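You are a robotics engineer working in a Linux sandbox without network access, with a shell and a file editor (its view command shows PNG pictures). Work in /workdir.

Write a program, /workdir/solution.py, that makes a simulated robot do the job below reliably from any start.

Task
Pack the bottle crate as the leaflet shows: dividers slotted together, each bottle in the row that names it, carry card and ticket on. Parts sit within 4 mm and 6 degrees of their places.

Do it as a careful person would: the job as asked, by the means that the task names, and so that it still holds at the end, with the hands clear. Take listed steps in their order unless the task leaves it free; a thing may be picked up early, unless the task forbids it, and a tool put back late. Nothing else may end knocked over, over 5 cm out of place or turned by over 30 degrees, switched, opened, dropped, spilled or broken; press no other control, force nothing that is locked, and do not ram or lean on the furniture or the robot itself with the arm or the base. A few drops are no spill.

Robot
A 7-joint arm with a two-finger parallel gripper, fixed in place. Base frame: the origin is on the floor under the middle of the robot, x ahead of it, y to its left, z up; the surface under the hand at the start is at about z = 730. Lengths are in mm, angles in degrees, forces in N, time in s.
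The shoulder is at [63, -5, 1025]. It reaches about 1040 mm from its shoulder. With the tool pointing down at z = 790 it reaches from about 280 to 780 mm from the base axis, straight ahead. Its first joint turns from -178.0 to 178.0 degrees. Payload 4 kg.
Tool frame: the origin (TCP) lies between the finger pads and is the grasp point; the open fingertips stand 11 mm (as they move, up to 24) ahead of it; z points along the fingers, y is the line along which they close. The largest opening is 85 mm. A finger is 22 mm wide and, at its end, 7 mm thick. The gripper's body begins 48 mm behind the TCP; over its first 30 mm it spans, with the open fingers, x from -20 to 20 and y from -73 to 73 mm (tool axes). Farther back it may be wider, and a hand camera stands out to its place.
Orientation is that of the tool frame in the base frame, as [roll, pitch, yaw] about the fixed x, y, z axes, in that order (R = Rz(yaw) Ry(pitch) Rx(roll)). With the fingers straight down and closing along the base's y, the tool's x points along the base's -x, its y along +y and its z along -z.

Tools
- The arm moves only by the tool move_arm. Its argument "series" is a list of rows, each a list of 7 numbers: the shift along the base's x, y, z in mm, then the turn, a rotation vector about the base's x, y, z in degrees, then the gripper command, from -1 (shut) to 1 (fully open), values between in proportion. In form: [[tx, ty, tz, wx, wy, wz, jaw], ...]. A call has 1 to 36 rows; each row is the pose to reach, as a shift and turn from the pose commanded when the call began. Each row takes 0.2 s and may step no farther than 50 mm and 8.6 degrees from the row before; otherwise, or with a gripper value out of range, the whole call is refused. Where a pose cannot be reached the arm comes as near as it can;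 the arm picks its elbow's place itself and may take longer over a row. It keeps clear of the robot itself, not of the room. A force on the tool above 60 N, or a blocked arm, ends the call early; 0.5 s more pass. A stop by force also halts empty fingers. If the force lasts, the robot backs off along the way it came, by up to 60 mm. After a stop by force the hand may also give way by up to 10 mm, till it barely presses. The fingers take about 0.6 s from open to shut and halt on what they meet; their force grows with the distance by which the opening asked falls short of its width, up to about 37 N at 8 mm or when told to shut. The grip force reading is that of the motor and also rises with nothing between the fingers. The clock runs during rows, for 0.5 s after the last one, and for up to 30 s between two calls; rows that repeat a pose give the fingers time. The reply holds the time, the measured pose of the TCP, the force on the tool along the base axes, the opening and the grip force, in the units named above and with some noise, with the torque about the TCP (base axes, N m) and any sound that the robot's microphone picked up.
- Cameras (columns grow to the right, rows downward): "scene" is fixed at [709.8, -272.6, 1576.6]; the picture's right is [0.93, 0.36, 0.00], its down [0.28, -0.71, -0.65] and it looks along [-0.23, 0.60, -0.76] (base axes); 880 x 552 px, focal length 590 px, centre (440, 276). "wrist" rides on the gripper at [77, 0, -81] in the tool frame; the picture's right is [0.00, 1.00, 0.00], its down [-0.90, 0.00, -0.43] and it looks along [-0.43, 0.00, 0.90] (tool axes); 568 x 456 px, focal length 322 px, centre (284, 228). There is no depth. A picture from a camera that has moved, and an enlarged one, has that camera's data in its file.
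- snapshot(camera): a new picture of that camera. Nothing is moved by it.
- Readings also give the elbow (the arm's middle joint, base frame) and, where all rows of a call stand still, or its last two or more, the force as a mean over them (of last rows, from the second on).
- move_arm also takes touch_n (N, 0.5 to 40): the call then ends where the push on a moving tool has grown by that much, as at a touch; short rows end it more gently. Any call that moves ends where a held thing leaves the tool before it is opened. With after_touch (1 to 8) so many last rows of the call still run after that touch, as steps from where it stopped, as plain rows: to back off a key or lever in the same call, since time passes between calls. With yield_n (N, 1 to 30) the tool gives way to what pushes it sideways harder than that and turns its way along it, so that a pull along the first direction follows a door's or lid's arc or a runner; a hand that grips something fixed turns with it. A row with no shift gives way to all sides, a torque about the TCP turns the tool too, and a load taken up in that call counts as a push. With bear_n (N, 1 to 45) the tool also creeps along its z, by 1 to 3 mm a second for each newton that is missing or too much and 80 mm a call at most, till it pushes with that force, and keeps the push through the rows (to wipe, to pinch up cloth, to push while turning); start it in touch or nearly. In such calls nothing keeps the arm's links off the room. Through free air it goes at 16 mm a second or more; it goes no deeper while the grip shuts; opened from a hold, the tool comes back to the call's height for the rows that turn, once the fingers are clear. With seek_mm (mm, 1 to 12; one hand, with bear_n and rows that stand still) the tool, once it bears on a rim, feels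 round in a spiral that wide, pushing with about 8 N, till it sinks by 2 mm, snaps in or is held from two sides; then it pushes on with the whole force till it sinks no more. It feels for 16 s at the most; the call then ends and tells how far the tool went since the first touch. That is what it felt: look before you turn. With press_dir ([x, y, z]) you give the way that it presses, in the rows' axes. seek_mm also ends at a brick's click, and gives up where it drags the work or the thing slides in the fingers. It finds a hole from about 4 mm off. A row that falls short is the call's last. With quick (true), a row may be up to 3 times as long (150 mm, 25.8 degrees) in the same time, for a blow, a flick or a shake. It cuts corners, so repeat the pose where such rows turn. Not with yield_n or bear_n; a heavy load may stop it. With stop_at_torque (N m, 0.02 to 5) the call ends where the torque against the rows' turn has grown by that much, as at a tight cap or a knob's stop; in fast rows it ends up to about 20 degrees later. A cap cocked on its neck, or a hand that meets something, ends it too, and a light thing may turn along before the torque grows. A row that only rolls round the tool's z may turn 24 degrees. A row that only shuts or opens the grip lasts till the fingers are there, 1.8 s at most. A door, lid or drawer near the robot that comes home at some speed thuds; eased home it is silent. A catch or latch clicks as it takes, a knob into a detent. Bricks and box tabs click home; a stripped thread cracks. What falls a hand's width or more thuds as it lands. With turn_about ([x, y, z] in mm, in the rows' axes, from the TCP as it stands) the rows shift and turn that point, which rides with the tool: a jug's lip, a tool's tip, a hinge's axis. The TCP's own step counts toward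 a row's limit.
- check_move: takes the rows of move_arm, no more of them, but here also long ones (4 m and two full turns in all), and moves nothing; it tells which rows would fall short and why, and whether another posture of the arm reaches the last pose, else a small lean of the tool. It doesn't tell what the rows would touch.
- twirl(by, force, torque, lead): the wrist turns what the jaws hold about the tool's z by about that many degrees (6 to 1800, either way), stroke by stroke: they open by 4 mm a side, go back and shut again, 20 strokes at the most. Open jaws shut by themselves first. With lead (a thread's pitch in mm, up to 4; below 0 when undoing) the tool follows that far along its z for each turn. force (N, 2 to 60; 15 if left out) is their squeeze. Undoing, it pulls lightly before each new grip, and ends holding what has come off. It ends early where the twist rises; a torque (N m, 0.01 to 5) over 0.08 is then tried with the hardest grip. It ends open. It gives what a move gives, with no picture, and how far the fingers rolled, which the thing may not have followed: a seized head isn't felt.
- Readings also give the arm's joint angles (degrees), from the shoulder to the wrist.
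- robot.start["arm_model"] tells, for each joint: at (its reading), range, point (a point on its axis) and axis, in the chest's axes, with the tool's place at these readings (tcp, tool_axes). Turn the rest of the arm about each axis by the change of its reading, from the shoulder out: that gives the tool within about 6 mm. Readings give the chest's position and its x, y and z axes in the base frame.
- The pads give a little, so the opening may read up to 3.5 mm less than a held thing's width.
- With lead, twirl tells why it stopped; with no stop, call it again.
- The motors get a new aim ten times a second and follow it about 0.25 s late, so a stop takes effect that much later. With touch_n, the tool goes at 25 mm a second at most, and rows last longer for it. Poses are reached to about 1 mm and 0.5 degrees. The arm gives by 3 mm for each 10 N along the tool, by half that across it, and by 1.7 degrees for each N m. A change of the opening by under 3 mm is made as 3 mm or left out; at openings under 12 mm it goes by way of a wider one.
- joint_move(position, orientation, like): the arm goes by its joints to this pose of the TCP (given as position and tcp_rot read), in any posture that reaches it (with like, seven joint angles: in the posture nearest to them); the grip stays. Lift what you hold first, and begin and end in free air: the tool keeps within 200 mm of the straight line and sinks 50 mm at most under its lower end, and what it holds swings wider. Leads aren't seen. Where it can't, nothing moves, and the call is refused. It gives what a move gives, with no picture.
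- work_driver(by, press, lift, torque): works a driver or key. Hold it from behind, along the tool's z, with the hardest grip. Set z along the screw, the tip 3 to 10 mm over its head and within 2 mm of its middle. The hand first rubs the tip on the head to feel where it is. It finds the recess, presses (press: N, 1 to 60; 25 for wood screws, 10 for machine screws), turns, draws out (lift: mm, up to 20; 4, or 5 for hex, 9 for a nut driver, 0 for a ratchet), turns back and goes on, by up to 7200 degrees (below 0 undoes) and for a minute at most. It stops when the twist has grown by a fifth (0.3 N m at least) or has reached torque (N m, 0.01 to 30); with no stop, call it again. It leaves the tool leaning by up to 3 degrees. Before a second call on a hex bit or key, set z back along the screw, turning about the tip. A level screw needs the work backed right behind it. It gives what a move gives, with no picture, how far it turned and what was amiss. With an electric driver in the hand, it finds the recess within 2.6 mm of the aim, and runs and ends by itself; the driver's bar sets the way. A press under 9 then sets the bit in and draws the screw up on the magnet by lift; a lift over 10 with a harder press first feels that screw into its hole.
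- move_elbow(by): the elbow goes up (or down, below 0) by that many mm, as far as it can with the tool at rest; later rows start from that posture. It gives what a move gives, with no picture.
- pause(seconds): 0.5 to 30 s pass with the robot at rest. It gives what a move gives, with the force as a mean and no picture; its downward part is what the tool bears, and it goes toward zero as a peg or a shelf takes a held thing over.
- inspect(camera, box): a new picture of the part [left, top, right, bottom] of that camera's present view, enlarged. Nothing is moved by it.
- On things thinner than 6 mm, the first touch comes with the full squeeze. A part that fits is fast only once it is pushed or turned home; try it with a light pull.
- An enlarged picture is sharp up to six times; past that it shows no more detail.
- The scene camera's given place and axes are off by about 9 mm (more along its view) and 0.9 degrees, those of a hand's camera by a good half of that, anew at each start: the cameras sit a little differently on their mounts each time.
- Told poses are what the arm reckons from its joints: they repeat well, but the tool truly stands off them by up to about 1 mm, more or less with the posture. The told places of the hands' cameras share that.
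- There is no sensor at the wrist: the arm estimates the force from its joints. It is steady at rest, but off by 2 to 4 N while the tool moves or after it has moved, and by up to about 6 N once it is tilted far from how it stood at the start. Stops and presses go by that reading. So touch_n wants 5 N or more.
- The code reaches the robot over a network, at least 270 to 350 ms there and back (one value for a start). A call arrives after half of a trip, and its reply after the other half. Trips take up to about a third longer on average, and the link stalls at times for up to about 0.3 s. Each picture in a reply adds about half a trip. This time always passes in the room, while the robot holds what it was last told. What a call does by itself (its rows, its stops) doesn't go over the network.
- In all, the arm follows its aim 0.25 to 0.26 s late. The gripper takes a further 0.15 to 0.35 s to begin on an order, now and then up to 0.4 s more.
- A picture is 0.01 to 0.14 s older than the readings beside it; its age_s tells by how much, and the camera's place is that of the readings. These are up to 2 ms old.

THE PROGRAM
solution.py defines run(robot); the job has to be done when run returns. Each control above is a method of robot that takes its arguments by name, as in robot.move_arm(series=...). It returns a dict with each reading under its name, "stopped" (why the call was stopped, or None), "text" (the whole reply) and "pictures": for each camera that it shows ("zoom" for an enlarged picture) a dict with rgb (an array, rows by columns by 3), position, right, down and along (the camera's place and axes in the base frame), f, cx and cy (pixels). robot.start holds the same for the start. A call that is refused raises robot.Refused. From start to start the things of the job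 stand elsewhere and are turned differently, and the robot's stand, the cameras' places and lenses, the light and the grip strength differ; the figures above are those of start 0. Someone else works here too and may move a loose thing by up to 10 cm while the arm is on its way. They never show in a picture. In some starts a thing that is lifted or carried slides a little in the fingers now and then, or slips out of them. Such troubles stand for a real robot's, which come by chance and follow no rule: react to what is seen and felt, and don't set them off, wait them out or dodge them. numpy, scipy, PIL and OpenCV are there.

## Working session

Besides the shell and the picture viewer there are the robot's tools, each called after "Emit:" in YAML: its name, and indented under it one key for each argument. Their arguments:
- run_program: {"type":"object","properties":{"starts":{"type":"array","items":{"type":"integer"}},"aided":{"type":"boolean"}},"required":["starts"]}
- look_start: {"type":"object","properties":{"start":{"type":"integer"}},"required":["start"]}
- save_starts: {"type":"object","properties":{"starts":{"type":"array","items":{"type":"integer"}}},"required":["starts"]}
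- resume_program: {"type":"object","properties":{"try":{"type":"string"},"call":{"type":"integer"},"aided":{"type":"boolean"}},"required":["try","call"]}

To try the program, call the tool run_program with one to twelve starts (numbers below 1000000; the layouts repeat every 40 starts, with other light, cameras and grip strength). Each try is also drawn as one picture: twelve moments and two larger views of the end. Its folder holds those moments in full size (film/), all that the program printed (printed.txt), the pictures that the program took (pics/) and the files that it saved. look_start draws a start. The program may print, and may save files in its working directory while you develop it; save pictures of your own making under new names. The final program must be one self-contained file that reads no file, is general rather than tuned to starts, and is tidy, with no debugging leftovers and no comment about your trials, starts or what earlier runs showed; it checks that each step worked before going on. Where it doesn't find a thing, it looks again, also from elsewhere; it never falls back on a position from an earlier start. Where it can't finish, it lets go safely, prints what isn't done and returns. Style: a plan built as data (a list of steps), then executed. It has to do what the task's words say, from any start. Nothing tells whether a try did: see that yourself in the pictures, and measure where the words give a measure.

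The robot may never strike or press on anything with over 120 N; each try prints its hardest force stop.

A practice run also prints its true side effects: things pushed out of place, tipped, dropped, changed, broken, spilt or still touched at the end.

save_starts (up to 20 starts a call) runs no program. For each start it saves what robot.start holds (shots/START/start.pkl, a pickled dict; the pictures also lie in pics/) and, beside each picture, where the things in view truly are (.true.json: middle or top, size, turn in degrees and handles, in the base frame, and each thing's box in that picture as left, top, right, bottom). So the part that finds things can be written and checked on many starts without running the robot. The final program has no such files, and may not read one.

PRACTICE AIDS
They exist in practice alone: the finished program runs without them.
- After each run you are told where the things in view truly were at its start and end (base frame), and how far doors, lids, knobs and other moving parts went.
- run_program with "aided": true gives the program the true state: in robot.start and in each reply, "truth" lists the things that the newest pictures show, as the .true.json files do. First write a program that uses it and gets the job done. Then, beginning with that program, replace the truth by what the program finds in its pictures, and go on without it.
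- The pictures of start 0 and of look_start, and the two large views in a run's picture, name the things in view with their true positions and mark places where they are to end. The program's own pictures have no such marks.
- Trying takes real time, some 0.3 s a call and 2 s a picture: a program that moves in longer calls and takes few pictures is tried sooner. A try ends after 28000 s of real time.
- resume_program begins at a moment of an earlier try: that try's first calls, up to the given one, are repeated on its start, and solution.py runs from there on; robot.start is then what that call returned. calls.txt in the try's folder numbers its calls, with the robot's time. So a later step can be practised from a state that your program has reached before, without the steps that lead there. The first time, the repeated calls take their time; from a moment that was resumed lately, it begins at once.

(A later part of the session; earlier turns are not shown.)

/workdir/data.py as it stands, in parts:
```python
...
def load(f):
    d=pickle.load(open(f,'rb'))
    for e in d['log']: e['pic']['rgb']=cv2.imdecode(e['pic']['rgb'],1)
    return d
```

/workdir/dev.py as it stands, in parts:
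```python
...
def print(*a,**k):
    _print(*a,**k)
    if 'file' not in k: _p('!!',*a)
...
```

```bash
cd /workdir && cat src/f_job.py
```

```text
# ---------------------------------------------------------------- the plan

Step = namedtuple("Step", "shape place name")      # place: the thing's pose in the crate's frame
Grip = namedtuple("Grip", "depth opening width")   # how far the fingertips reach down it, opening before, width held
GRIPS = {LONG: Grip(18, 20, 3), SHORT: Grip(18, 20, 3), BOTTLE: Grip(21, 40, 24.6),
         CARD: Grip(20, 24, 6), TICKET: Grip(14, 20, 2)}

TIP = 24.0               # from the TCP to the tips of nearly shut fingers
CARRY = 145.0            # of a carried thing's foot over the table: clear of the bottles
CARD_PLACE, TICKET_PLACE = standing(0, 0, RIM, 90), shift(*POCKET[:2], 4)
TICKET_TILT = 22.0       # keeps the gripper clear of the carry card
ATTEMPTS = 5             # at one step
SLOT_NUDGES = [(0, -0.7), (0, -1.9), (0, 0.5), (2, -0.7), (-2, -0.7), (4, -0.7), (-4, -0.7)]      # in the crate's frame
NUDGES = [(0, 0), (0, 0), (2.5, 0), (-2.5, 0), (0, 2), (0, -2)]      # in the thing's frame, when it won't go in


def make_plan(rows):
    """The leaflet's steps. rows: for each kind of bottle, where its row lies along the crate."""
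    plan = [Step(LONG, shift(0, y, FLOOR), LONG.name) for y in (25, -25)]
    plan += [Step(SHORT, standing(x, 0, FLOOR, 90), SHORT.name) for x in (0, -50, 50)]
    plan += [Step(BOTTLE, shift(rows[kind], y, FLOOR), kind) for kind in TINTS for y in CELLS]
    plan += [Step(CARD, CARD_PLACE, CARD.name), Step(TICKET, TICKET_PLACE, TICKET.name)]
    return plan


def entry_of(step):
    """The pose in the crate's frame to which the hand brings the thing."""
    return shift(*POCKET) @ turn(x=TICKET_TILT) if step.shape is TICKET else step.place


# ---------------------------------------------------------------- doing it

class Packer:
    """Keeps track of the crate, the loose things and what is in the hand, and carries out the steps."""

    def __init__(self, robot):
        self.robot, self.arm = robot, Arm(robot)
        self.lens = Lens(inv(self.arm.pose) @ camera_pose(robot.start["pictures"]["wrist"]))
        self.crate, self.loose = None, []
        self.done, self.todo = [], make_plan(dict(zip(TINTS, ROWS)))
        self.held = None         # the thing in the hand, as it stood when it was gripped
        self.hold = None         # its pose in the tool's frame
        self.seen_hold = None    # the same, as the last picture of it showed it

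    # ---- moving and looking

    def lowest(self, pose):
        points = [[0, 0, TIP]] + ([self.hold[:3, 3]] if self.held else [])
        return apply(pose, points)[:, 2].min()

    def card_may_be_on(self):
        return all(step.shape in (CARD, TICKET) for step in self.todo)

    def clear_height(self):
        """A height that clears the bottles and the carry card's handle."""
        return TABLE + CARRY + (35 if self.card_may_be_on() else 0)

    def raised(self, pose):
        return shift(z=max(0.0, self.clear_height() - self.lowest(pose))) @ pose

    def rise(self):
        if self.lowest(self.arm.aim) < self.clear_height() - 3:
            self.arm.line(self.raised(self.arm.aim))

    def travel(self, goal):
        """Go over everything to a pose, or to above it if it is low."""
        self.rise()
        if not self.arm.swing(self.raised(goal)):
            self.arm.refold()
            if not self.arm.swing(self.raised(goal)):
                raise Trouble("the arm fell short of a pose")

    def view(self):
        return View(self.robot.snapshot(camera="wrist")["pictures"]["wrist"], self.lens, self.arm.width)

    def view_from(self, pose):
        self.travel(pose)
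        return self.view()

    def survey(self, radius=540.0):
        """Pictures of the whole table from high up."""
        def station(azimuth):
            return hand(self.arm.around(radius, azimuth, 1120), azimuth + 90, 15)

        here = self.arm.polar(self.arm.aim)[1]
        self.travel(station(here))
        return [self.view_from(station(azimuth)) for azimuth in sorted(range(-55, 100, 25), reverse=bool(here > 20))]

    def look_about(self, pose, rolls):
        """Pictures of a place from several sides."""
        views = []
        target, azimuth = [*pose[:2, 3], TABLE + 50], self.arm.polar(pose)[1]
        back = shift(*-(self.lens.mount[:3, 3] + apply(turn(y=-15), [0, 0, 310])))
        for roll in rolls:
            goals = [self.raised(hand(target, azimuth + roll, lean) @ back) for lean in (10, 0, 20, 30)]
            goal = min(goals, key=self.arm.strain)
            if self.arm.strain(goal) <= 0:
                views.append(self.view_from(goal))
        return views

    def look_at_front(self, crate):
        goals = [crate @ hand((0, -175, 200), yaw) for yaw in (0, 180)]
        return self.view_from(min(goals, key=lambda goal: 10 * self.arm.strain(goal) + abs(self.arm.roll(goal))))

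    def others(self, but=None):
        things = [thing for thing in [self.crate] + self.loose if thing is not but]
        return things + ([self.held._replace(pose=self.arm.pose @ self.hold)] if self.held else [])

    # ---- finding out how things stand

    def get_to_know_crate(self):
        """Find the crate, correct the camera on it and read its labels."""
        views = self.survey()
        pose = find_crate_roughly(views)
        if pose is None:
            views = self.survey(420.0)
            pose = find_crate_roughly(views)
        if pose is None:
            raise Trouble("the crate was not found")
        views += self.look_about(pose, (-130, -65, 0, 65, 130))
        things = [Thing(CRATE, pose, CRATE.name)]
        things[0] = things[0]._replace(pose=calibrate(self.lens, views, things)[0])
        things += find_card(views, pose[:3, 3], things)
        pose = calibrate(self.lens, views, things)[0]
        sides = sorted((pose, pose @ turn(z=180)), key=lambda side: self.arm.polar(side @ shift(y=-80))[0])
        for side in sides:
            rows = self.read_labels(side)
            if rows:
                self.crate, self.todo = Thing(filled_crate([]), side, CRATE.name), make_plan(rows)
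                self.follow_crate(views)
                return views
        raise Trouble("the crate's labels could not be read")

    def read_labels(self, crate):
        """Which row each kind of bottle has, by the colours of the labels on this side; None if there are none."""
        view = self.look_at_front(crate)
        pixels = view.project(np.vstack([label_points(crate, row) for row in ROWS]))
        corners = np.clip([pixels.min(0) - 8, pixels.max(0) + 8], 0, view.size)
        zoom = self.robot.inspect(camera="wrist", box=[int(value) for value in corners.ravel()])
        view = View(zoom["pictures"]["zoom"], self.lens, self.arm.width)
        samples = [view.colours(label_points(crate, row)) for row in ROWS]
        if min(map(len, samples)) < 20:
            return None
        pairs = match_tints([tint_of(colours) for colours in samples], list(TINTS))
        return {kind: ROWS[index] for index, kind in pairs} if len(pairs) == len(ROWS) else None

    def take_stock(self, views, steps):
        """Find in these pictures, and in closer ones, the loose things that these steps need."""
        counts, middle = Counter(step.name for step in steps), self.crate.pose[:3, 3]
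        known = [self.crate]
        known += find_bottles(views, middle, [step.name for step in steps if step.shape is BOTTLE], known)
        cards = find_card(views, middle, known) if counts[CARD.name] else []
        known += cards
        if counts[LONG.name] + counts[SHORT.name]:
            beside = cards[0].pose[:3, 3] if cards else middle
            rough = find_dividers(views, beside, counts, known)
            if rough:
                views = views + self.look_about(shift(*np.median([thing.pose[:3, 3] for thing in rough], axis=0)), (-80, 0, 80))
            known += find_dividers(views, beside, counts, known)
        if counts[TICKET.name]:
            known += find_ticket(views, middle, known)
        self.loose = known[1:]

    def follow_crate(self, views):
        """Find the crate anew. The carry card hides most of it from above, but shows about where it is."""
        card = find_again(views, Thing(CARD, self.crate.pose @ CARD_PLACE, "")) if self.card_may_be_on() else None
        if card is not None:
            self.crate = self.crate._replace(pose=card @ inv(CARD_PLACE))
            self.check_crate(self.look_at_front(self.crate.pose), just_seen=True)
            return
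        pose = find_again(views, self.crate)
        if pose is not None:
            self.crate = self.crate._replace(pose=pose)

    def check_crate(self, view, just_seen=False):
        """Follow the crate in this picture. Returns whether it is about where it was."""
        least, leeway = (0.5, 6.0) if just_seen else (0.6, 3.0)
        found = fit([view], self.crate.shape, self.crate.pose, self.others(self.crate), span=(6.0, 6.0, 2.0))
        if found.support > least and found.count > 45 and gap(found.pose, self.crate.pose) < leeway:
            self.crate = self.crate._replace(pose=found.pose)
            return True
        return False

    # ---- taking a thing

    def choose(self, thing, step):
        """How to turn and lean the hand, so that both ends of the way are in easy reach and nothing is touched.

        Returns the thing with its x along the hand's, the tool's pose in its frame and where it is to go.
        """
        shape, grip = thing.shape, GRIPS[thing.shape]
        around = np.vstack([apply(other.pose, other.shape.outline[:, :3]) for other in self.others(thing)])
        around = around[norm(around[:, :2] - thing.pose[:2, 3], axis=1) < 150]
        boxes = gripper_boxes(grip.opening) + [CAMERA_BOX]
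        options = []
        for yaw, lean in itertools.product(range(0, 360, 15 if shape is BOTTLE else 180), range(-10, 36, 5)):
            grasp = hand((0, 0, shape.height - grip.depth), 0, lean) @ shift(z=-TIP)
            source = thing.pose @ turn(z=yaw)
            points = apply(inv(source @ grasp), around)
            touches = sum(((points > low) & (points < high)).all(1).sum() for low, high in boxes)
            for flip in (0, 180):
                entry = entry_of(step) @ turn(z=flip)
                ends = [source, self.crate.pose @ entry]
                tools = [pose @ grasp for end in ends for pose in (end, at_height(end, self.clear_height()))]
                cost = 10 * self.arm.strain(*tools) + 50 * touches + abs(lean - 2)
                cost += (abs(self.arm.roll(tools[0]) - self.arm.roll(tools[2])) + abs(self.arm.roll(tools[0]))) / 25
                options.append((cost, thing._replace(pose=source), grasp, entry))
        return min(options, key=lambda option: option[0])[1:]

    def nearest(self, name):
        choice = [thing for thing in self.loose if thing.name == name]
        if not choice:
            raise Trouble("it was not found")
        return min(choice, key=lambda thing: self.arm.polar(thing.pose)[0])

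    def take(self, known, step):
        """Look closely at a thing, grip it and lift it. Returns where in the crate it is to go."""
        thing, grasp, entry = self.choose(known, step)
        grip, others = GRIPS[step.shape], self.others(known)
        self.arm.jaw = self.arm.jaw_for(grip.opening)

        above = self.raised(shift(z=80) @ thing.pose @ grasp)
        stations = [above]
        if step.shape in PLATES:      # a plate shows its ends only from the side
            stations.insert(0, min((above @ shift(y=side) for side in (-45, 45)), key=lambda pose: self.arm.polar(pose)[0]))
        views = [self.view_from(pose) for pose in stations]
        found = fit_standing(views, thing, others, 8.0)
        thing = thing._replace(pose=found.pose)
        if found.support < 0.62 or (step.shape in DIVIDERS and best_rival(views, thing, others) > found.support + 0.03):
            raise Trouble("it is not where it was seen")
        if step.shape is BOTTLE and kind_of_bottle(views, thing.pose) != step.name:
            raise Trouble("another bottle stands in its place")

        self.arm.line(shift(z=grip.depth + 14) @ thing.pose @ grasp)
        found = fit_standing([self.view()], thing, others, 2.0)
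        if found.support < 0.45:
            raise Trouble("it was moved")
        if self.arm.feel(thing.pose @ grasp, touch=8) > 3:
            raise Trouble("the fingers met something")
        self.arm.grip(0)
        self.loose = [other for other in self.loose if other is not known]
        self.held, self.hold = thing, inv(self.arm.pose) @ thing.pose
        self.hold = inv(grasp) @ shift((grasp @ self.hold)[0, 3])      # the jaws square it and centre it
        self.check_grip()
        self.seen_hold = self.see_hold(self.view(), self.hold)
        self.arm.line(shift(z=25) @ self.arm.aim, step=6)
        self.check_grip()
        self.rise()
        self.check_grip()
        return entry

    def check_grip(self):
        width = GRIPS[self.held.shape].width
        if not 0.55 * width < self.arm.width < width + 2.5:
            raise Trouble("it is not in the fingers")

    def see_hold(self, view, guess):
        """The held thing's pose in the tool's frame, as the picture shows it; None where it doesn't."""
        shape = self.held.shape
        if shape in PLATES:      # seen edge on
            return None
        found = fit([view], shape, view.tool @ guess, free=(0, 2, 1), span=(6.0, 10.0, 1.0))
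        return inv(view.tool) @ found.pose if found.support > 0.55 else None

    def check_hold(self, view):
        """Allow for the held thing having slid in the fingers."""
        self.check_grip()
        seen = None if self.seen_hold is None else self.see_hold(view, self.seen_hold)
        if seen is not None:
            x, _, z = (inv(self.seen_hold) @ seen)[:3, 3]
            slide = shift(x * (abs(x) > 1.5), 0, z * (abs(z) > 3))
            self.hold, self.seen_hold = self.hold @ slide, self.seen_hold @ slide

    # ---- putting it in

    def tool_for(self, place):
        """The tool's pose that puts the held thing at this pose in the crate's frame."""
        return self.crate.pose @ place @ inv(self.hold)

    def line_up(self, entry):
        """Bring the held thing over its place, by a fresh look at it and at the crate."""
        aside = shift(x=-110 if self.held.shape is CARD else 0)      # the card hides what is under it
        for attempt in range(3):
            view = self.view_from(self.tool_for(entry @ aside))
            self.check_hold(view)
            if self.check_crate(view, just_seen=attempt > 0):
                self.travel(self.tool_for(entry))
                return
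            self.follow_crate([view] + self.look_about(self.crate.pose, self.arm.roll(self.arm.aim) + np.array([-40, 40, 0])))
        raise Trouble("the crate is not where it was seen")

    def lower_in(self, entry):
        """Lower the held thing by touch until it is seated."""
        for nudge in NUDGES:
            self.line_up(entry @ shift(*nudge))
            short = self.arm.feel(self.tool_for(entry @ shift(*nudge, -2)), touch=10)
            self.check_grip()
            if short < 14:
                shape, tool = self.held.shape, self.arm.aim
                self.let_go()
                if short > 5:      # it stands high, or it has slid down in the fingers
                    self.press_home(tool, self.crate.pose @ entry @ shift(z=shape.height))
                return
        raise Trouble("it does not go in")

    def press_home(self, tool, top):
        """Press on the top of a thing with shut fingers, till it is as low as it should be."""
        tool = shift(*(top[:3, 3] - apply(tool, [0, 0, TIP]))) @ tool
        self.arm.grip(0)
        self.arm.line(shift(z=20) @ tool)
        short = self.arm.feel(shift(z=-3) @ tool, touch=12, step=4)
        self.rise()
        if short > 7:
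            raise Trouble("it stands too high")

    def feel_for_slot(self, entry):
        """Try the ticket's foot at several places in the pocket's mouth, and leave it where it goes deepest."""
        def depth_at(nudge):
            there = shift(*nudge) @ entry
            self.arm.line(self.tool_for(there @ shift(z=10)))
            short = self.arm.feel(self.tool_for(there @ shift(z=-9)), touch=5, step=2)
            self.check_grip()
            return 9 - short

        depths = {}
        for nudge in SLOT_NUDGES:
            depths[nudge] = depth_at(nudge)
            if depths[nudge] > 3.5:
                return
            self.arm.line(self.arm.aim @ shift(z=-6))
        if depth_at(max(depths, key=depths.get)) < -5:
            raise Trouble("it misses the pocket")

    def post_ticket(self, entry):
        """Stand the tilted ticket in the pocket's mouth, loosen the grip and ease it upright, so that it slides in."""
        self.line_up(entry @ shift(z=60))
        for height in (60, 14):
            self.arm.line(self.tool_for(entry @ shift(z=height)))
            if not self.check_crate(self.view(), just_seen=True):
                raise Trouble("the pocket is not where it was seen")
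        self.feel_for_slot(entry)
        self.held = None
        self.arm.grip(7)
        lean = np.degrees(np.arcsin(abs(self.arm.aim[:3, 2] @ self.crate.pose[:3, 0])))
        inmost = -87.5 - 0.2 * max(0.0, lean - 20)      # a leaning hand meets the carry card sooner
        self.stroke([(-94, 56, 1.5), (inmost, 58.5, 1.0), (inmost, 58.5, 1.0), (-102, 100, 15.0)])
        tool = inv(self.crate.pose) @ self.arm.aim
        if not self.ticket_sits():      # it still leans out: push it upright from in front
            self.arm.grip(0)
            self.travel(self.crate.pose @ tool)
            self.stroke([(-107, 80, 15.0), (-107, 54, 6.0), (-94, 54, 1.5), (-96, 54, 1.0), (-104, 100, 15.0)])

    def stroke(self, path):
        """Lead the fingertips along the crate's front. path: their y and z in its frame, and mm for each row."""
        for y, z, step in path:
            tips = apply(inv(self.crate.pose) @ self.arm.aim, [0, 0, TIP])
            self.arm.line(shift(*self.crate.pose[:3, :3] @ [0, y - tips[1], z - tips[2]]) @ self.arm.aim, step)

    def let_go(self):
        self.arm.grip(GRIPS[self.held.shape].width + 12)
        self.held = None
        self.rise()

    def put_back(self):
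        """Free the hand: set what it still holds down where it came from."""
        if self.held and self.arm.width > 1:
            home = self.held.pose @ inv(self.hold)
            if gap(home, self.arm.aim) > 3:
                self.travel(home)
            self.arm.feel(shift(z=-6) @ home, touch=8)
        if self.held:
            self.let_go()
        self.rise()

    # ---- checking

    def shown_in_place(self, step, views):
        """The pose of the step's thing, if the pictures show it at or near its place; else None."""
        others = [self.crate._replace(shape=filled_crate(self.done))]
        thing = Thing(step.shape, self.crate.pose @ step.place, step.name)
        if step.shape in DIVIDERS:      # the crate holds these lengthwise
            found = fit(views, step.shape, thing.pose, others, (1, 5), (2.0, 2.0))
        else:
            found = fit_standing(views, thing, others, 5.0)
        if step.shape is BOTTLE and kind_of_bottle(views, found.pose) != step.name:
            return None
        return found.pose if found.support > 0.55 and found.count >= (120 if step.shape is CARD else 30) else None

    def ticket_sits(self):
        """Whether the ticket's blue reaches just as high as it does when the ticket is down in the pocket."""
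        view = self.look_at_front(self.crate.pose)
        self.check_crate(view)
        below, above = (blue_share([view], [blueness(view)], self.crate.pose @ TICKET_PLACE, heights)
                        for heights in ((33, 37), (52, 56)))
        return below > 0.6 and above < 0.3

    def find_placed(self, step):
        """Look for the step's thing in its place: from here and, failing that, from several sides."""
        if step.shape is TICKET:
            return self.crate.pose @ step.place if self.ticket_sits() else None
        self.fill_crate(self.done + [step])
        view = self.view()
        pose = self.shown_in_place(step, [view]) if step.shape is CARD or self.check_crate(view) else None
        if pose is None:
            views = self.look_about(self.crate.pose, (-90, 0, 90))
            self.follow_crate(views)
            pose = self.shown_in_place(step, views)
        self.fill_crate(self.done)
        return pose

    def askew(self, step, pose):
        """Whether a bottle or the carry card, which have some play, should be set down anew."""
        off = inv(self.crate.pose @ step.place) @ pose
        return step.shape in (BOTTLE, CARD) and (norm(off[:2, 3]) > 2.4 or abs(yaw_of(off)) > 3)

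    # ---- the whole job

    def fill_crate(self, steps):
        self.crate = self.crate._replace(shape=filled_crate(steps))

    def carry_out(self, step, placed):
        """Do one step. placed: the thing's pose, if it is in the crate already."""
        for _ in range(3):
            if placed is not None and not self.askew(step, placed):
                return
            thing = self.nearest(step.name) if placed is None else Thing(step.shape, placed, step.name)
            entry = self.take(thing, step)
            if step.shape is TICKET:
                self.post_ticket(entry)
            else:
                self.lower_in(entry)
            placed = self.find_placed(step)
            if placed is None:
                raise Trouble("it is not seen in its place")
        if self.askew(step, placed):
            print(f"{step.name}: it is in, but stays a little askew")

    def recover(self):
        """Free the hand and find out anew how things stand. Returns the present thing's pose, if it is in the crate."""
        self.put_back()
        views = self.survey()
        self.follow_crate(views)
        placed = self.find_placed(self.todo[0])
        self.take_stock(views, self.todo if placed is None else self.todo[1:])
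        return placed

    def work_through(self, placed=None):
        troubles = 0
        while self.todo:
            try:
                self.carry_out(self.todo[0], self.recover() if troubles else placed)
            except (Trouble, self.robot.Refused) as trouble:
                print(f"{self.todo[0].name}: {trouble}")
                troubles += 1
                if troubles == ATTEMPTS:
                    raise
            else:
                self.done.append(self.todo.pop(0))
                self.fill_crate(self.done)
                placed, troubles = None, 0

    def pack(self):
        views = self.get_to_know_crate()
        self.take_stock(views, self.todo)
        self.work_through()
        self.todo = [self.done.pop(-2)]      # the carry card lies loose, and the hand has worked beside it
        self.work_through(self.find_placed(self.todo[0]))


def run(robot):
    packer = Packer(robot)
    try:
        packer.pack()
        print("The crate is packed.")
    except (Trouble, robot.Refused) as trouble:
        print(f"Giving up: {trouble}. Not done: {', '.join(step.name for step in packer.todo)}.")
        packer.put_back()
```

```bash
cd /workdir && cat dev.py lib.py res.py ev.py mk.sh; ls; ls runs | tail -30; cat b3.py; ls runs/019_start16 runs/019_start16/film; cat runs/019_start16/printed.txt | head -50
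```

```text
# ==== development logging ====
import pickle, time, traceback
_LOG=[]; _L=open('log.txt','w'); _S={'truth':[], 'tag':'start','calls':0,'t':0}
def _p(*x): print(f"[{_S['calls']} {_S['t']:.0f}s]",*[np.round(a,1) if isinstance(a,np.ndarray) else a for a in x],file=_L,flush=True)
np.set_printoptions(suppress=True,linewidth=200)
def _tp(t):
    p=standing(t['centre'][0],t['centre'][1],t['foot_top_z'][0],t['yaw'])
    if 'crate' in t['name']: p=p@shift(y=4.4)
    if 'card' in t['name']: p=p@turn(z=90)
    return p
def _err(name,pose):
    c=[t for t in _S['truth'] if name in t['name']]
    if not c: return ''
    t=min(c,key=lambda t:gap(_tp(t),pose)); d=inv(pose)@_tp(t)
    return f"truth{np.round(d[:3,3],1)} yaw {wrap(yaw_of(d),180):.1f} tilt {t['tilt']}" if gap(_tp(t),pose)<40 else ''
class _Robot:
    def __init__(s,r): s.r=r; s.start=r.start; s.Refused=r.Refused; _S['truth']=r.start.get('truth',[]); s.last=r.start
    def __getattr__(s,n):
        def call(**k):
            out=getattr(s.r,n)(**k); _S['calls']+=1
            if 't' in out: _S['t']=out['t']
            if 'truth' in out and out.get('pictures'): _S['truth']=out['truth']
            if 'position' in out:
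                s.last=out
                if out['stopped']: _p('   stop:',out['stopped'][:70],np.array(out['wrist_force']),out['width'])
                if 'short' in out['text'] or 'reach' in out['text']: _p('   TEXT',out['text'][-420:].replace(chr(10),' '))
                if 'sound' in out['text'] or 'thud' in out['text']: _p('   SOUND',out['text'][-150:])
                _S['elbow']=min(_S.get('elbow',9999),out['elbow'][2])
            for p in out.get('pictures',{}).values():
                _LOG.append(dict(tag=_S['tag'],call=_S['calls'],pic={**p,'rgb':cv2.imencode('.png',p['rgb'])[1]},width=s.last['width'],truth=out.get('truth')))
            return out
        return call
def _wrap(owner,name,show):
    f=owner[name] if isinstance(owner,dict) else getattr(owner,name)
    def g(*a,**k):
        old=_S['tag']; _S['tag']=old+'/'+name
        try:
            out=f(*a,**k); show(out,*a); return out
        finally: _S['tag']=old
    owner.__setitem__(name,g) if isinstance(owner,dict) else setattr(owner,name,g)
_G=globals()
def _fit(out,views,shape,pose,*a):
    if _S['tag'].replace('/fit_standing','').split('/')[-2] in('take','check_crate','see_hold','shown_in_place'):
        d=inv(pose)@out.pose; _p('  ',_S['tag'].split('/')[-2],shape.name,f'sup {out.support:.2f} e {out.ends:.2f} n {out.count} d',d[:3,3],rotvec(d),_err(shape.name if shape is not BOTTLE else 'small',out.pose))
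_wrap(_G,'fit',_fit)
_wrap(_G,'best_rival',lambda out,*a:_p('   rival',round(out,2)))
_wrap(_G,'blue_share',lambda out,*a:_p('   blue',round(out,2)) if 'ticket_sits' in _S['tag'] else None)
_wrap(_G,'calibrate',lambda out,lens,v,t:_p('calib',len(t),lens.error[:3,3],rotvec(lens.error).round(2).tolist(),_err('crate',out[0])))
_wrap(_G,'match_tints',lambda out,t,k:_p('tints',' '.join(f'{dict(out).get(i,"?")[:4]}:{h:.0f}/{s:.2f}' for i,(h,s) in enumerate(t))))
_wrap(Packer,'take_stock',lambda out,s,v,st:_p('stock',' '.join(f'{t.name[:5]}({t.pose[0,3]:.0f},{t.pose[1,3]:.0f})' for t in [s.crate]+s.loose)))
_wrap(Packer,'choose',lambda out,s,t,st:_p(st.name,'lean',round(float(180-tilt_of(out[1]))),'strain',round(s.arm.strain(out[0].pose@out[1],s.crate.pose@out[2]@out[1])),'joints',s.arm.joints.round()))
_wrap(Arm,'feel',lambda out,s,*a:_p('   feel short',round(out,1),s.force,s.width))
for _n in ('take','check_crate','see_hold','find_placed','shown_in_place','ticket_sits','line_up','post_ticket','survey','look_about','read_labels','press_home'): _wrap(Packer,_n,lambda *a:None)
_run=run; _print=print
def print(*a,**k):
    _print(*a,**k)
    if 'file' not in k: _p('!!',*a)
def run(robot):
    t0=time.process_time(); packers=[]
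    init=Packer.__init__
    def keep(s,r): init(s,r); packers.append(s)
    Packer.__init__=keep
    try: _run(_Robot(robot))
    finally:
        _p('end cpu',round(time.process_time()-t0),'lowest elbow',_S.get('elbow'))
        pickle.dump(dict(log=_LOG,truth=robot.start.get('truth'),mount=packers[0].lens.mount,error=packers[0].lens.error,crate=packers[0].crate and packers[0].crate.pose,start={k:v for k,v in robot.start.items() if k!='pictures'}),open('data.pkl','wb'))
import glob
for f in sorted(glob.glob('/workdir/src/[a-y]_*.py')): exec(compile(open(f).read(),f,'exec'))
from data import *
import time
np.set_printoptions(suppress=True,linewidth=200,precision=2)
def truthpose(t):
    p=standing(t['centre'][0],t['centre'][1],t['foot_top_z'][0],t['yaw'])
    if 'crate' in t['name']: p=p@shift(y=4.4)
    if 'card' in t['name']: p=p@turn(z=90)
    return p
def err(p,q,per=180):
    d=inv(q)@p; return np.r_[d[:3,3],wrap(yaw_of(d),per)]
def draw(view,things,others=(),sc=1):
    im=cv2.resize(view.rgb,None,fx=sc,fy=sc,interpolation=cv2.INTER_CUBIC)
    for shape,pose in things:
        for e in gather([view],shape,pose,others,2):
            m=e.nearest(np.zeros(e.count),e.blur(.25))[1]
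            for u,k in zip(e.pixels,m): cv2.circle(im,tuple(int(x) for x in ((u+.5)*sc-.5)*16),14,(0,255,0) if k>.2 else (255,0,255),-1,cv2.LINE_AA,4)
    return im
def mkviews(d):
    e=d['log'][0]; lens=Lens(inv(e['pose'])@camera_pose(e['pic']))
    V={}
    for e in d['log']: V.setdefault(e['tag'],[]).append(View(e['pic'],lens,e['width']))
    return lens,V
def run_views(name):
    d=load(f'runs/{name}/data.pkl'); lens=Lens(d['mount']); lens.error=d['error']
    for e in d['log']: e['view']=View(e['pic'],lens,e['width'])
    return d
def things_of(T):
    SH={'long':LONG,'short':SHORT,'card':CARD,'ticket':TICKET,'small':BOTTLE,'crate':CRATE}
    return [Thing([SH[k] for k in SH if k in t['name']][0],truthpose(t),t['name']) for t in T]
"""usage: res.py RUN NDONE bodyfile : build a solution.py that resumes with the state of that run"""
import sys,pickle,subprocess,numpy as np
from lib import *
run,nd,body=sys.argv[1],int(sys.argv[2]),open(sys.argv[3]).read()
d=pickle.load(open(f'runs/{run}/data.pkl','rb'))
subprocess.run(['sh','mk.sh'])
T=d['truth']; tk=[(t['name'].replace('round ',''),truthpose(t).tolist()) for t in T if 'ticket' in t['name'] or 'card' in t['name']]
open('solution.py','a').write(f'''
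import json
def _resume(robot):
    robot.start={{**{d['start']!r},**robot.start}}
    r=robot.pause(seconds=0.5); robot.start={{**robot.start,**r,'pictures':robot.snapshot(camera='wrist')['pictures']}}
    s=Packer(robot); s.lens.mount=np.array({d['mount'].tolist()}); s.lens.error=np.array({d['error'].tolist()})
    s.done,s.todo=s.todo[:{nd}],s.todo[{nd}:]; s.crate=Thing(filled_crate(s.done),np.array({d['crate'].tolist()}),'crate')
    s.loose=[Thing(TICKET if 'tick' in n else CARD,np.array(p),n) for n,p in {tk} if n in [x.name for x in s.todo]]
    return s
{body}
''')
import sys,glob,pickle,numpy as np
from lib import *
def rel(T):
    cr=[t for t in T if 'crate' in t['name']]
    if not cr: return None
    c=truthpose(cr[0]); out={}
    for t in T:
        p=apply(inv(c),t['centre'])
        if 'crate' in t['name'] or abs(p[0])>110 or abs(p[1])>100: continue
        n=t['name']; yaw=wrap(t['yaw']-cr[0]['yaw'],90)
        if 'small' in n: 
            i=int(np.argmin(np.abs(np.array(ROWS)-p[0]))); j=int(np.argmin(np.abs(np.array(CELLS)-p[1]))); out[f'b{i}{j}']=(p-[ROWS[i],CELLS[j],64],t['tilt'],0,n.split()[1]==list(TINTS)[i].split()[0])
        elif 'long' in n: out['L%+d'%np.sign(p[1])]=(p-[0,25*np.sign(p[1]),39],t['tilt'],yaw,True)
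        elif 'short' in n: k=round(p[0]/50); out['S%+d'%k]=(p-[50*k,0,39],t['tilt'],yaw,True)
        elif 'card' in n: out['card']=(p-[0,0,131],t['tilt'],yaw,True)
        else: out['ticket']=(p-[0,-85.9,26],t['tilt'],yaw,True)
    return out
if __name__=='__main__':
  for r in sorted(sum([glob.glob(f'runs/{a}*') for a in sys.argv[1:]],[])):
    d=pickle.load(open(r+'/data.pkl','rb')); last={}; cards=[]
    for e in d['log']:
        o=rel(e['truth'] or [])
        if o:
            last.update(o)
            if 'card' in o and abs(o['card'][0][2])<3 and (not cards or norm(cards[-1]-o['card'][0])>0.5): cards.append(o['card'][0])
    w=sorted(((norm(v[0]),k) for k,v in last.items()),reverse=True)
    print(r[5:],len(last),'worst',' '.join(f'{k}:{last[k][0][0]:.1f},{last[k][0][1]:.1f},{last[k][0][2]:.0f}' for n,k in w[:4]),'tilt',max(v[1] for v in last.values()),'yaw',max(abs(v[2]) for v in last.values()),'rows',all(v[3] for v in last.values()),'card',[c[:2].round(1).tolist() for c in cards])
cd /workdir; cat src/[a-y]_*.py > final.py; if [ "$1" = final ]; then cp final.py solution.py; else cat final.py dev.py > solution.py; fi; python -m py_compile solution.py && wc -l solution.py
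__pycache__
b1.py
b2.py
b3.py
base.py
cal0.py
chk.py
collect.py
crate0.py
data.py
dev.py
ev.py
final.py
geo.py
grip0.py
lib.py
mk.sh
mont.py
ortho0.py
pics
prof.py
proto.py
proto2.py
reach0.py
res.py
runs
sh.py
shots
show.py
solution.py
src
start0
t1.py
t10.py
t11.py
t12.py
t13.py
t14.py
t15.py
t16.py
t2.py
t3.py
t4.py
t5.py
t6.py
t7.py
t8.py
t9.py
tmp
012_start0
012_start7
013_start1
013_start14
013_start17
013_start3
013_start4
013_start7
014_start10
014_start14
014_start2
014_start5
014_start6
014_start7
014_start8
014_start9
015_start14
016_start14
017_start14
018_start14
019_start0
019_start11
019_start12
019_start13
019_start15
019_start16
019_start18
019_start19
019_start2
019_start5
def _run(robot):
    s=_resume(robot)
    s.work_through()
    s.todo=[s.done.pop(-2)]
    p=s.find_placed(s.todo[0]); print('card',(inv(s.crate.pose@CARD_PLACE)@p)[:2,3])
    s.work_through(p)
    print('forced reseat'); s.todo=[s.done.pop(-1)]; s.fill_crate(s.done)
    p=s.find_placed(s.todo[0]); n=[0]
    def ask(step,pose): n[0]+=1; print('card',(inv(s.crate.pose@CARD_PLACE)@pose)[:2,3]); return n[0]==1
    s.askew=ask; s.work_through(p)
runs/019_start16:
calls.txt
data.pkl
film
film.png
log.txt
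pics
printed.txt
solution.py

runs/019_start16/film:
00_0s.png
01_23s.png
02_56s.png
03_132s.png
04_167s.png
05_210s.png
06_265s.png
07_332s.png
08_411s.png
09_578s.png
10_716s.png
11_895s.png
date syrup: stopped in row 9: the held thing left the tool; the commanded pose is now the measured one
date syrup: stopped in row 4: the held thing left the tool; the commanded pose is now the measured one
date syrup: it was not found
date syrup: it was not found
date syrup: it was not found
date syrup: it was not found
date syrup: it was not found
Giving up: it was not found. Not done: date syrup, rose water, rose water, rose water, carry card, ticket.
```

View /workdir/start0/pics/000_scene.png

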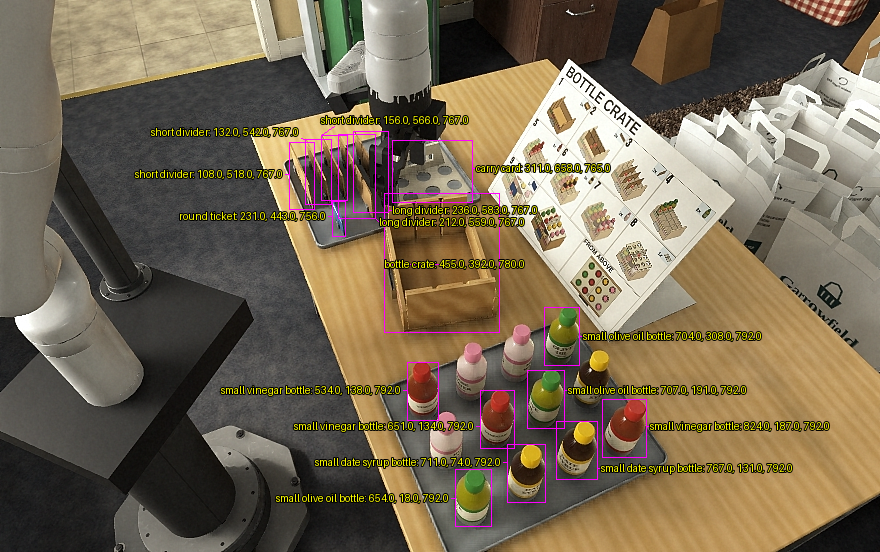

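```bash
cd /workdir && grep -H -E "left the tool|SOUND" runs/0*/log.txt | cut -c1-230; sed -n 245,262p runs/019_start16/calls.txt | cut -c1-200
```

```text
runs/013_start1/log.txt:[304 641s]    stop: stopped in row 6: the held thing left the tool; the commanded pose is  [ 0.2  0.7 -0.2] 0.0
runs/013_start1/log.txt:[304 641s] !! rose water: stopped in row 6: the held thing left the tool; the commanded pose is now the measured one
runs/013_start4/log.txt:[207 450s]    stop: stopped in row 6: the held thing left the tool; the commanded pose is  [ 1.3 -0.1  0.6] 0.0
runs/013_start4/log.txt:[207 450s] !! vinegar: stopped in row 6: the held thing left the tool; the commanded pose is now the measured one
runs/014_start5/log.txt:[117 256s]    stop: stopped in row 6: the held thing left the tool; the commanded pose is  [-0.9  1.2 -0.7] 0.0
runs/014_start5/log.txt:[117 256s] !! short divider: stopped in row 6: the held thing left the tool; the commanded pose is now the measured one
runs/014_start9/log.txt:[297 601s]    stop: stopped in row 6: the held thing left the tool; the commanded pose is  [-0.6  0.2 -0.8] 0.0
runs/014_start9/log.txt:[297 601s] !! rose water: stopped in row 6: the held thing left the tool; the commanded pose is now the measured one
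runs/019_start12/log.txt:[137 290s]    stop: stopped in row 6: the held thing left the tool; the commanded pose is  [ 1.4 -0.5 -0.2] 0.0
runs/019_start12/log.txt:[137 290s] !! olive oil: stopped in row 6: the held thing left the tool; the commanded pose is now the measured one
runs/019_start16/log.txt:[251 536s]    stop: stopped in row 9: the held thing left the tool; the commanded pose is  [-1.1 -0.5  0.4] 0.0
runs/019_start16/log.txt:[251 536s]    SOUND 0, 0.0, 0.0], [0.0, 1.0, 0.0], [0.0, 0.0, 1.0]]
runs/019_start16/log.txt:stopped in row 9: the held thing left the tool; the commanded pose is now the measured one
runs/019_start16/log.txt:[251 536s] !! date syrup: stopped in row 9: the held thing left the tool; the commanded pose is now the measured one
runs/019_start16/log.txt:[284 607s]    stop: stopped in row 4: the held thing left the tool; the commanded pose is  [-0.1  0.2  0. ] 0.0
runs/019_start16/log.txt:[284 607s] !! date syrup: stopped in row 4: the held thing left the tool; the commanded pose is now the measured one
runs/019_start5/log.txt:[311 636s]    stop: stopped in row 6: the held thing left the tool; the commanded pose is  [0.1 1.8 0.4] 0.0
runs/019_start5/log.txt:[311 636s] !! rose water: stopped in row 6: the held thing left the tool; the commanded pose is now the measured one
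245 524.6 s snapshot
246 527.4 s move_arm
247 529.4 s move_arm
248 529.7 s snapshot
249 532.0 s move_arm
250 534.0 s move_arm
251 536.5 s move_arm
252 538.8 s move_arm
253 541.6 s move_arm
254 546.0 s move_arm
255 546.5 s snapshot
256 549.1 s move_arm
257 549.4 s snapshot
258 552.0 s move_arm
259 552.4 s snapshot
260 554.8 s move_arm
261 555.1 s snapshot
262 557.7 s move_arm
```

```bash
cd /workdir && grep -n -E "^\[(24[0-9]|25[0-9]|26[0-9]|27[0-9]|28[0-9]|29[0-9]) " runs/019_start16/log.txt | cut -c1-220; python - <<'E'
import pickle
d=pickle.load(open('runs/019_start16/data.pkl','rb'))
for t in d['truth']: print(t)
print(d['start'].keys()); print(d['start']['arm_model'])
E
```

```text
121:[241 517s]    check_crate crate sup 0.89 e 0.87 n 300 d [-0.4  0.1  0. ] [0.  0.  0.1] truth[-0.5  0.4  0. ] yaw -0.5 tilt 0
122:[241 517s]    shown_in_place bottle sup 0.92 e 0.72 n 79 d [ 1.3 -0.8  0. ] [0. 0. 0.] truth[ 0. -0.  0.] yaw -55.5 tilt 0
123:[241 517s] date syrup lean 0 strain 0 joints [ 37.  40. -23.  81.  16.  63.  77.]
124:[243 522s]    take bottle sup 0.98 e 0.93 n 91 d [0.5 0.1 0. ] [0. 0. 0.] truth[0.1 0.5 0. ] yaw 56.0 tilt 0
125:[245 524s]    take bottle sup 0.99 e 1.00 n 91 d [-0.   0.2  0. ] [0. 0. 0.] truth[0.1 0.2 0. ] yaw 56.0 tilt 0
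126:[246 527s]    feel short -0.3 [-0.7 -0.5  1.7] 40.2
127:[248 529s]    see_hold bottle sup 0.96 e 0.97 n 85 d [-0.   0.5  0.1] [ 0.  0. -0.] truth[-0.1  0.8 -0.4] yaw 55.9 tilt 0
128:[251 536s]    stop: stopped in row 9: the held thing left the tool; the commanded pose is  [-1.1 -0.5  0.4] 0.0
129:[251 536s]    SOUND 0, 0.0, 0.0], [0.0, 1.0, 0.0], [0.0, 0.0, 1.0]]
132:[251 536s] !! date syrup: stopped in row 9: the held thing left the tool; the commanded pose is now the measured one
133:[268 564s]    check_crate crate sup 0.00 e 0.00 n 0 d [0. 0. 0.] [0. 0. 0.] truth[-0.9  0.5  0. ] yaw -0.4 tilt 0
134:[275 582s]    shown_in_place bottle sup 0.47 e 0.64 n 171 d [-5.6 -2.2  0. ] [0. 0. 0.] 
135:[275 582s] tints date:45/0.84 rose:-10/0.41 rose:-10/0.40 rose:-10/0.40
136:[275 582s] stock crate(349,386) date (622,247) rose (449,194) rose (452,77) rose (506,250) carry(141,660) ticke(59,448)
137:[275 582s] date syrup lean 0 strain 0 joints [  9.  41. -64.  80.  27.  78.  73.]
138:[277 596s]    take bottle sup 0.97 e 0.90 n 91 d [ 0.5 -0.   0. ] [0. 0. 0.] 
139:[279 598s]    take bottle sup 0.98 e 0.97 n 91 d [-0.2  0.2  0. ] [0. 0. 0.] 
140:[280 601s]    feel short -0.3 [-0.8  0.2  1. ] 40.2
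141:[282 604s]    see_hold bottle sup 0.97 e 1.00 n 86 d [0.2 0.6 0.7] [ 0. -0. -0.] 
142:[284 607s]    stop: stopped in row 4: the held thing left the tool; the commanded pose is  [-0.1  0.2  0. ] 0.0
143:[284 607s] !! date syrup: stopped in row 4: the held thing left the tool; the commanded pose is now the measured one
{'name': 'bottle crate', 'centre': [346.0, 384.0, 780.0], 'size': [217.0, 172.0, 100.0], 'yaw': -41.0, 'tilt': 0, 'foot_top_z': [730.0, 830.0]}
{'name': 'short divider', 'centre': [-65.0, 525.0, 767.0], 'size': [145.0, 3.0, 66.0], 'yaw': -46.0, 'tilt': 0, 'foot_top_z': [734.0, 800.0]}
{'name': 'short divider', 'centre': [-40.0, 548.0, 767.0], 'size': [145.0, 3.0, 66.0], 'yaw': -46.0, 'tilt': 0, 'foot_top_z': [734.0, 800.0]}
{'name': 'short divider', 'centre': [-16.0, 572.0, 767.0], 'size': [145.0, 3.0, 66.0], 'yaw': -46.0, 'tilt': 0, 'foot_top_z': [734.0, 800.0]}
{'name': 'long divider', 'centre': [40.0, 563.0, 767.0], 'size': [205.0, 3.0, 66.0], 'yaw': -46.0, 'tilt': 0, 'foot_top_z': [734.0, 800.0]}
{'name': 'long divider', 'centre': [64.0, 587.0, 767.0], 'size': [205.0, 3.0, 66.0], 'yaw': -46.0, 'tilt': 0, 'foot_top_z': [734.0, 800.0]}
{'name': 'carry card', 'centre': [140.0, 660.0, 765.0], 'size': [217.0, 147.0, 62.0], 'yaw': -46.0, 'tilt': 0, 'foot_top_z': [734.0, 796.0]}
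{'name': 'round ticket', 'centre': [57.0, 448.0, 756.0], 'size': [60.0, 2.0, 44.0], 'yaw': -46.0, 'tilt': 0, 'foot_top_z': [734.0, 778.0]}
{'name': 'small olive oil bottle', 'centre': [566.0, 191.0, 792.0], 'size': [44.0, 44.0, 117.0], 'yaw': -146.0, 'tilt': 0, 'foot_top_z': [734.0, 851.0]}
{'name': 'small olive oil bottle', 'centre': [513.0, 18.0, 792.0], 'size': [44.0, 44.0, 117.0], 'yaw': 29.0, 'tilt': 0, 'foot_top_z': [734.0, 851.0]}
{'name': 'small olive oil bottle', 'centre': [562.0, 308.0, 792.0], 'size': [44.0, 44.0, 117.0], 'yaw': -72.0, 'tilt': 0, 'foot_top_z': [734.0, 851.0]}
{'name': 'small vinegar bottle', 'centre': [509.0, 135.0, 792.0], 'size': [44.0, 44.0, 117.0], 'yaw': 103.0, 'tilt': 0, 'foot_top_z': [734.0, 851.0]}
{'name': 'small vinegar bottle', 'centre': [392.0, 138.0, 792.0], 'size': [44.0, 44.0, 117.0], 'yaw': -45.0, 'tilt': 0, 'foot_top_z': [734.0, 851.0]}
{'name': 'small vinegar bottle', 'centre': [682.0, 188.0, 792.0], 'size': [44.0, 44.0, 117.0], 'yaw': 2.0, 'tilt': 0, 'foot_top_z': [734.0, 851.0]}
{'name': 'small date syrup bottle', 'centre': [569.0, 74.0, 792.0], 'size': [44.0, 44.0, 117.0], 'yaw': 140.0, 'tilt': 0, 'foot_top_z': [734.0, 851.0]}
{'name': 'small date syrup bottle', 'centre': [626.0, 131.0, 792.0], 'size': [44.0, 44.0, 117.0], 'yaw': -109.0, 'tilt': 0, 'foot_top_z': [734.0, 851.0]}
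dict_keys(['stopped', 'text', 't', 'position', 'tcp_rot', 'wrist_force', 'torque', 'width', 'grasp_force', 'joint angles', 'elbow', 'chest position', 'chest axes', 'truth', 'arm_model'])
{'at': [52.47, 15.95, -1.77, 86.66, 0.5, 77.45, 125.78], 'range': [[-175.0, 175.0], [-126.0, 126.0], [-175.0, 175.0], [2.0, 145.0], [-175.0, 175.0], [-117.0, 117.0], [-175.0, 175.0]], 'point': [[60.0, 0.0, -128.4], [64.3, -3.3, 0.0], [104.5, 38.7, 202.3], [134.6, 88.3, 404.6], [248.2, 257.1, 359.2], [308.4, 341.2, 336.1], [308.1, 341.1, 168.7]], 'axis': [[0.0, 0.0, 1.0], [-0.7931, 0.6091, 0.0], [-0.1674, -0.2179, -0.9615], [-0.8108, 0.5853, 0.0085], [-0.5698, -0.7923, 0.2181], [-0.8119, 0.5838, -0.0001], [0.0004, 0.0007, 1.0]], 'slides': [False, False, False, False, False, False, False], 'tcp': [308.1, 341.0, 26.6], 'tool_axes': [[-1.0, -0.001, 0.0004], [-0.001, 1.0, -0.0007], [-0.0004, -0.0007, -1.0]]}
```

```bash
cd /workdir && grep -n -A14 -m1 "ticket lean" runs/019_start2/log.txt | cut -c1-600; grep -H "ticket lean" runs/01[3-9]*/log.txt | cut -c1-140; sed -n 328,352p runs/019_start2/calls.txt
```

```text
180:[334 697s] ticket lean 5 strain 0 joints [ 46.  26. -11.  95.   5.  59. -19.]
181-[338 703s]    take ticket sup 0.90 e 0.92 n 107 d [ 0.2 -0.7  0. ] [ 0.   0.  -0.3] truth[ 0.4 -0.3  0. ] yaw 0.2 tilt 0
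182-[340 706s]    take ticket sup 0.96 e 0.94 n 54 d [ 0.2 -0.3  0. ] [0. 0. 0.] truth[ 0.2 -0.   0. ] yaw 0.2 tilt 0
183-[341 708s]    feel short 0.1 [ 1.9  1.6 -1.4] 21.1
184-[347 717s]    check_crate crate sup 0.87 e 0.91 n 132 d [0.5 0.3 0. ] [ 0.   0.  -0.1] truth[0.3 0.5 0. ] yaw 0.1 tilt 0
185-[350 721s]    check_crate crate sup 0.82 e 0.88 n 105 d [ 0.9 -0.   0. ] [ 0.   0.  -0.6] truth[-0.6  0.5  0. ] yaw 0.6 tilt 0
186-[351 723s]    TEXT 13, 0.15, 0.0] width: 1.9 grasp_force: 28.4 joint angles: [96.8, 20.3, 29.0, 141.8, 55.4, 6.9, -176.2] elbow: [48.8, 148.0, 1417.9] out of reach, approached as far as the arm can: row 2 (row 2: the arm would meet the robot's body; short by 24.0 mm and 0.0 degrees) joints allow a turn about the tool's z of: [0.0, -360.0] chest position: [0.1, 0.1, 1024.8] chest axes: [[1.0, 0.0, 0.0], [0.0, 1.0, 0.0], [0.0, 0.0, 1.0]]
187-[351 723s] !! ticket: the arm fell short of a pose
188-[354 735s]    stop: stopped in row 20: the force on the tool changed by as much as was ask [-0.4  0.9  0.6] 1.9
189-[354 735s]    feel short 6.1 [-0.4  0.9  0.6] 1.9
190-[375 775s]    check_crate crate sup 0.84 e 0.87 n 154 d [3.1 0.4 0. ] [0.  0.  0.2] truth[-0.7  0.1  0. ] yaw 0.1 tilt 0
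191-[377 777s]    check_crate crate sup 0.83 e 0.86 n 153 d [ 0.  -0.2  0. ] [ 0.   0.  -0.1] truth[-0.7  0.3  0. ] yaw 0.1 tilt 0
192-[377 777s]    blue 0.0
193-[377 777s]    blue 0.0
194-[377 777s] tints 
runs/013_start1/log.txt:[383 805s] ticket lean 0 strain 0 joints [ 28.  38. -53.  77.  20.  76.  78.]
runs/013_start14/log.txt:[341 706s] ticket lean 35 strain 2 joints [-24.  18. -27.  98.  -2.  68.  98.]
runs/013_start17/log.txt:[341 719s] ticket lean 20 strain 0 joints [  4.  19.  -1.  93. -10.  70. 106.]
runs/013_start3/log.txt:[339 702s] ticket lean 5 strain 0 joints [ 18.  27. -22.  84.  -0.  72.  95.]
runs/013_start4/log.txt:[392 811s] ticket lean 30 strain 1 joints [ 22.  20.  45.  99. -24.  73. 122.]
runs/014_start10/log.txt:[336 699s] ticket lean 0 strain 0 joints [ 35.  46. -43.  57.  20.  84.  82.]
runs/014_start14/log.txt:[352 720s] ticket lean 35 strain 2 joints [-12.  21. -27. 106.  11.  56. -10.]
runs/014_start6/log.txt:[351 729s] ticket lean 0 strain 0 joints [ 11.  44. -53.  81.  35.  73. -17.]
runs/014_start7/log.txt:[371 781s] ticket lean 5 strain 0 joints [ 34.  21.  11. 103.  -5.  56. -20.]
runs/014_start8/log.txt:[340 705s] ticket lean 0 strain 0 joints [ 28.  36. -38.  75.  12.  76.  86.]
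runs/014_start9/log.txt:[378 763s] ticket lean 0 strain 0 joints [  4.  53. -83.  77.  44.  88.  60.]
runs/015_start14/log.txt:[2 722s] ticket lean 35 strain 2 joints [-12.  21. -27. 106.  11.  56. -10.]
runs/018_start14/log.txt:[2 722s] ticket lean 30 strain 0 joints [-12.  21. -27. 106.  11.  56. -10.]
runs/019_start0/log.txt:[334 731s] ticket lean 0 strain 0 joints [52. 32. 11. 85. -5. 53. -9.]
runs/019_start11/log.txt:[338 722s] ticket lean 0 strain 0 joints [ 71.  28.   7.  98.  12.  31. -31.]
runs/019_start12/log.txt:[371 759s] ticket lean 0 strain 0 joints [ 41.  32. -11.  86.   7.  58.  -8.]
runs/019_start13/log.txt:[335 697s] ticket lean 10 strain 0 joints [ 22.  33. -46.  94.  26.  64. -16.]
runs/019_start15/log.txt:[336 691s] ticket lean 25 strain 0 joints [-17.  18. -17. 108.   6.  55.   4.]
runs/019_start18/log.txt:[357 761s] ticket lean 0 strain 0 joints [ 38.  30. -14.  91.  15.  46. -23.]
runs/019_start19/log.txt:[334 702s] ticket lean 0 strain 0 joints [ 56.  23.  -2. 104.   7.  33. -14.]
runs/019_start2/log.txt:[334 697s] ticket lean 5 strain 0 joints [ 46.  26. -11.  95.   5.  59. -19.]
runs/019_start2/log.txt:[377 777s] ticket lean 5 strain 0 joints [ 14.  11. -55. 123.  12.  51.  54.]
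runs/019_start2/log.txt:[421 865s] ticket lean 5 strain 0 joints [ 12.  12. -58. 123.  13.  52.  53.]
runs/019_start2/log.txt:[465 954s] ticket lean 5 strain 0 joints [ 13.  11. -55. 122.  12.  52.  55.]
runs/019_start2/log.txt:[509 1042s] ticket lean 5 strain 0 joints [ 14.  11. -54. 123.  12.  51.  55.]
runs/019_start5/log.txt:[370 757s] ticket lean 0 strain 0 joints [ 56.  22. -19. 104.  22.  44. -48.]
328 687.1 s move_arm
329 687.4 s snapshot
330 689.3 s move_arm
331 693.7 s move_arm
332 695.7 s move_arm
333 697.1 s move_arm
334 697.5 s snapshot
335 701.5 s move_arm
336 701.8 s snapshot
337 703.4 s move_arm
338 703.7 s snapshot
339 705.9 s move_arm
340 706.2 s snapshot
341 708.5 s move_arm
342 710.5 s move_arm
343 710.8 s snapshot
344 713.0 s move_arm
345 715.4 s move_arm
346 717.4 s move_arm
347 717.8 s snapshot
348 719.2 s move_arm
349 721.1 s move_arm
350 721.3 s snapshot
351 722.7 s move_arm
352 724.8 s move_arm
```

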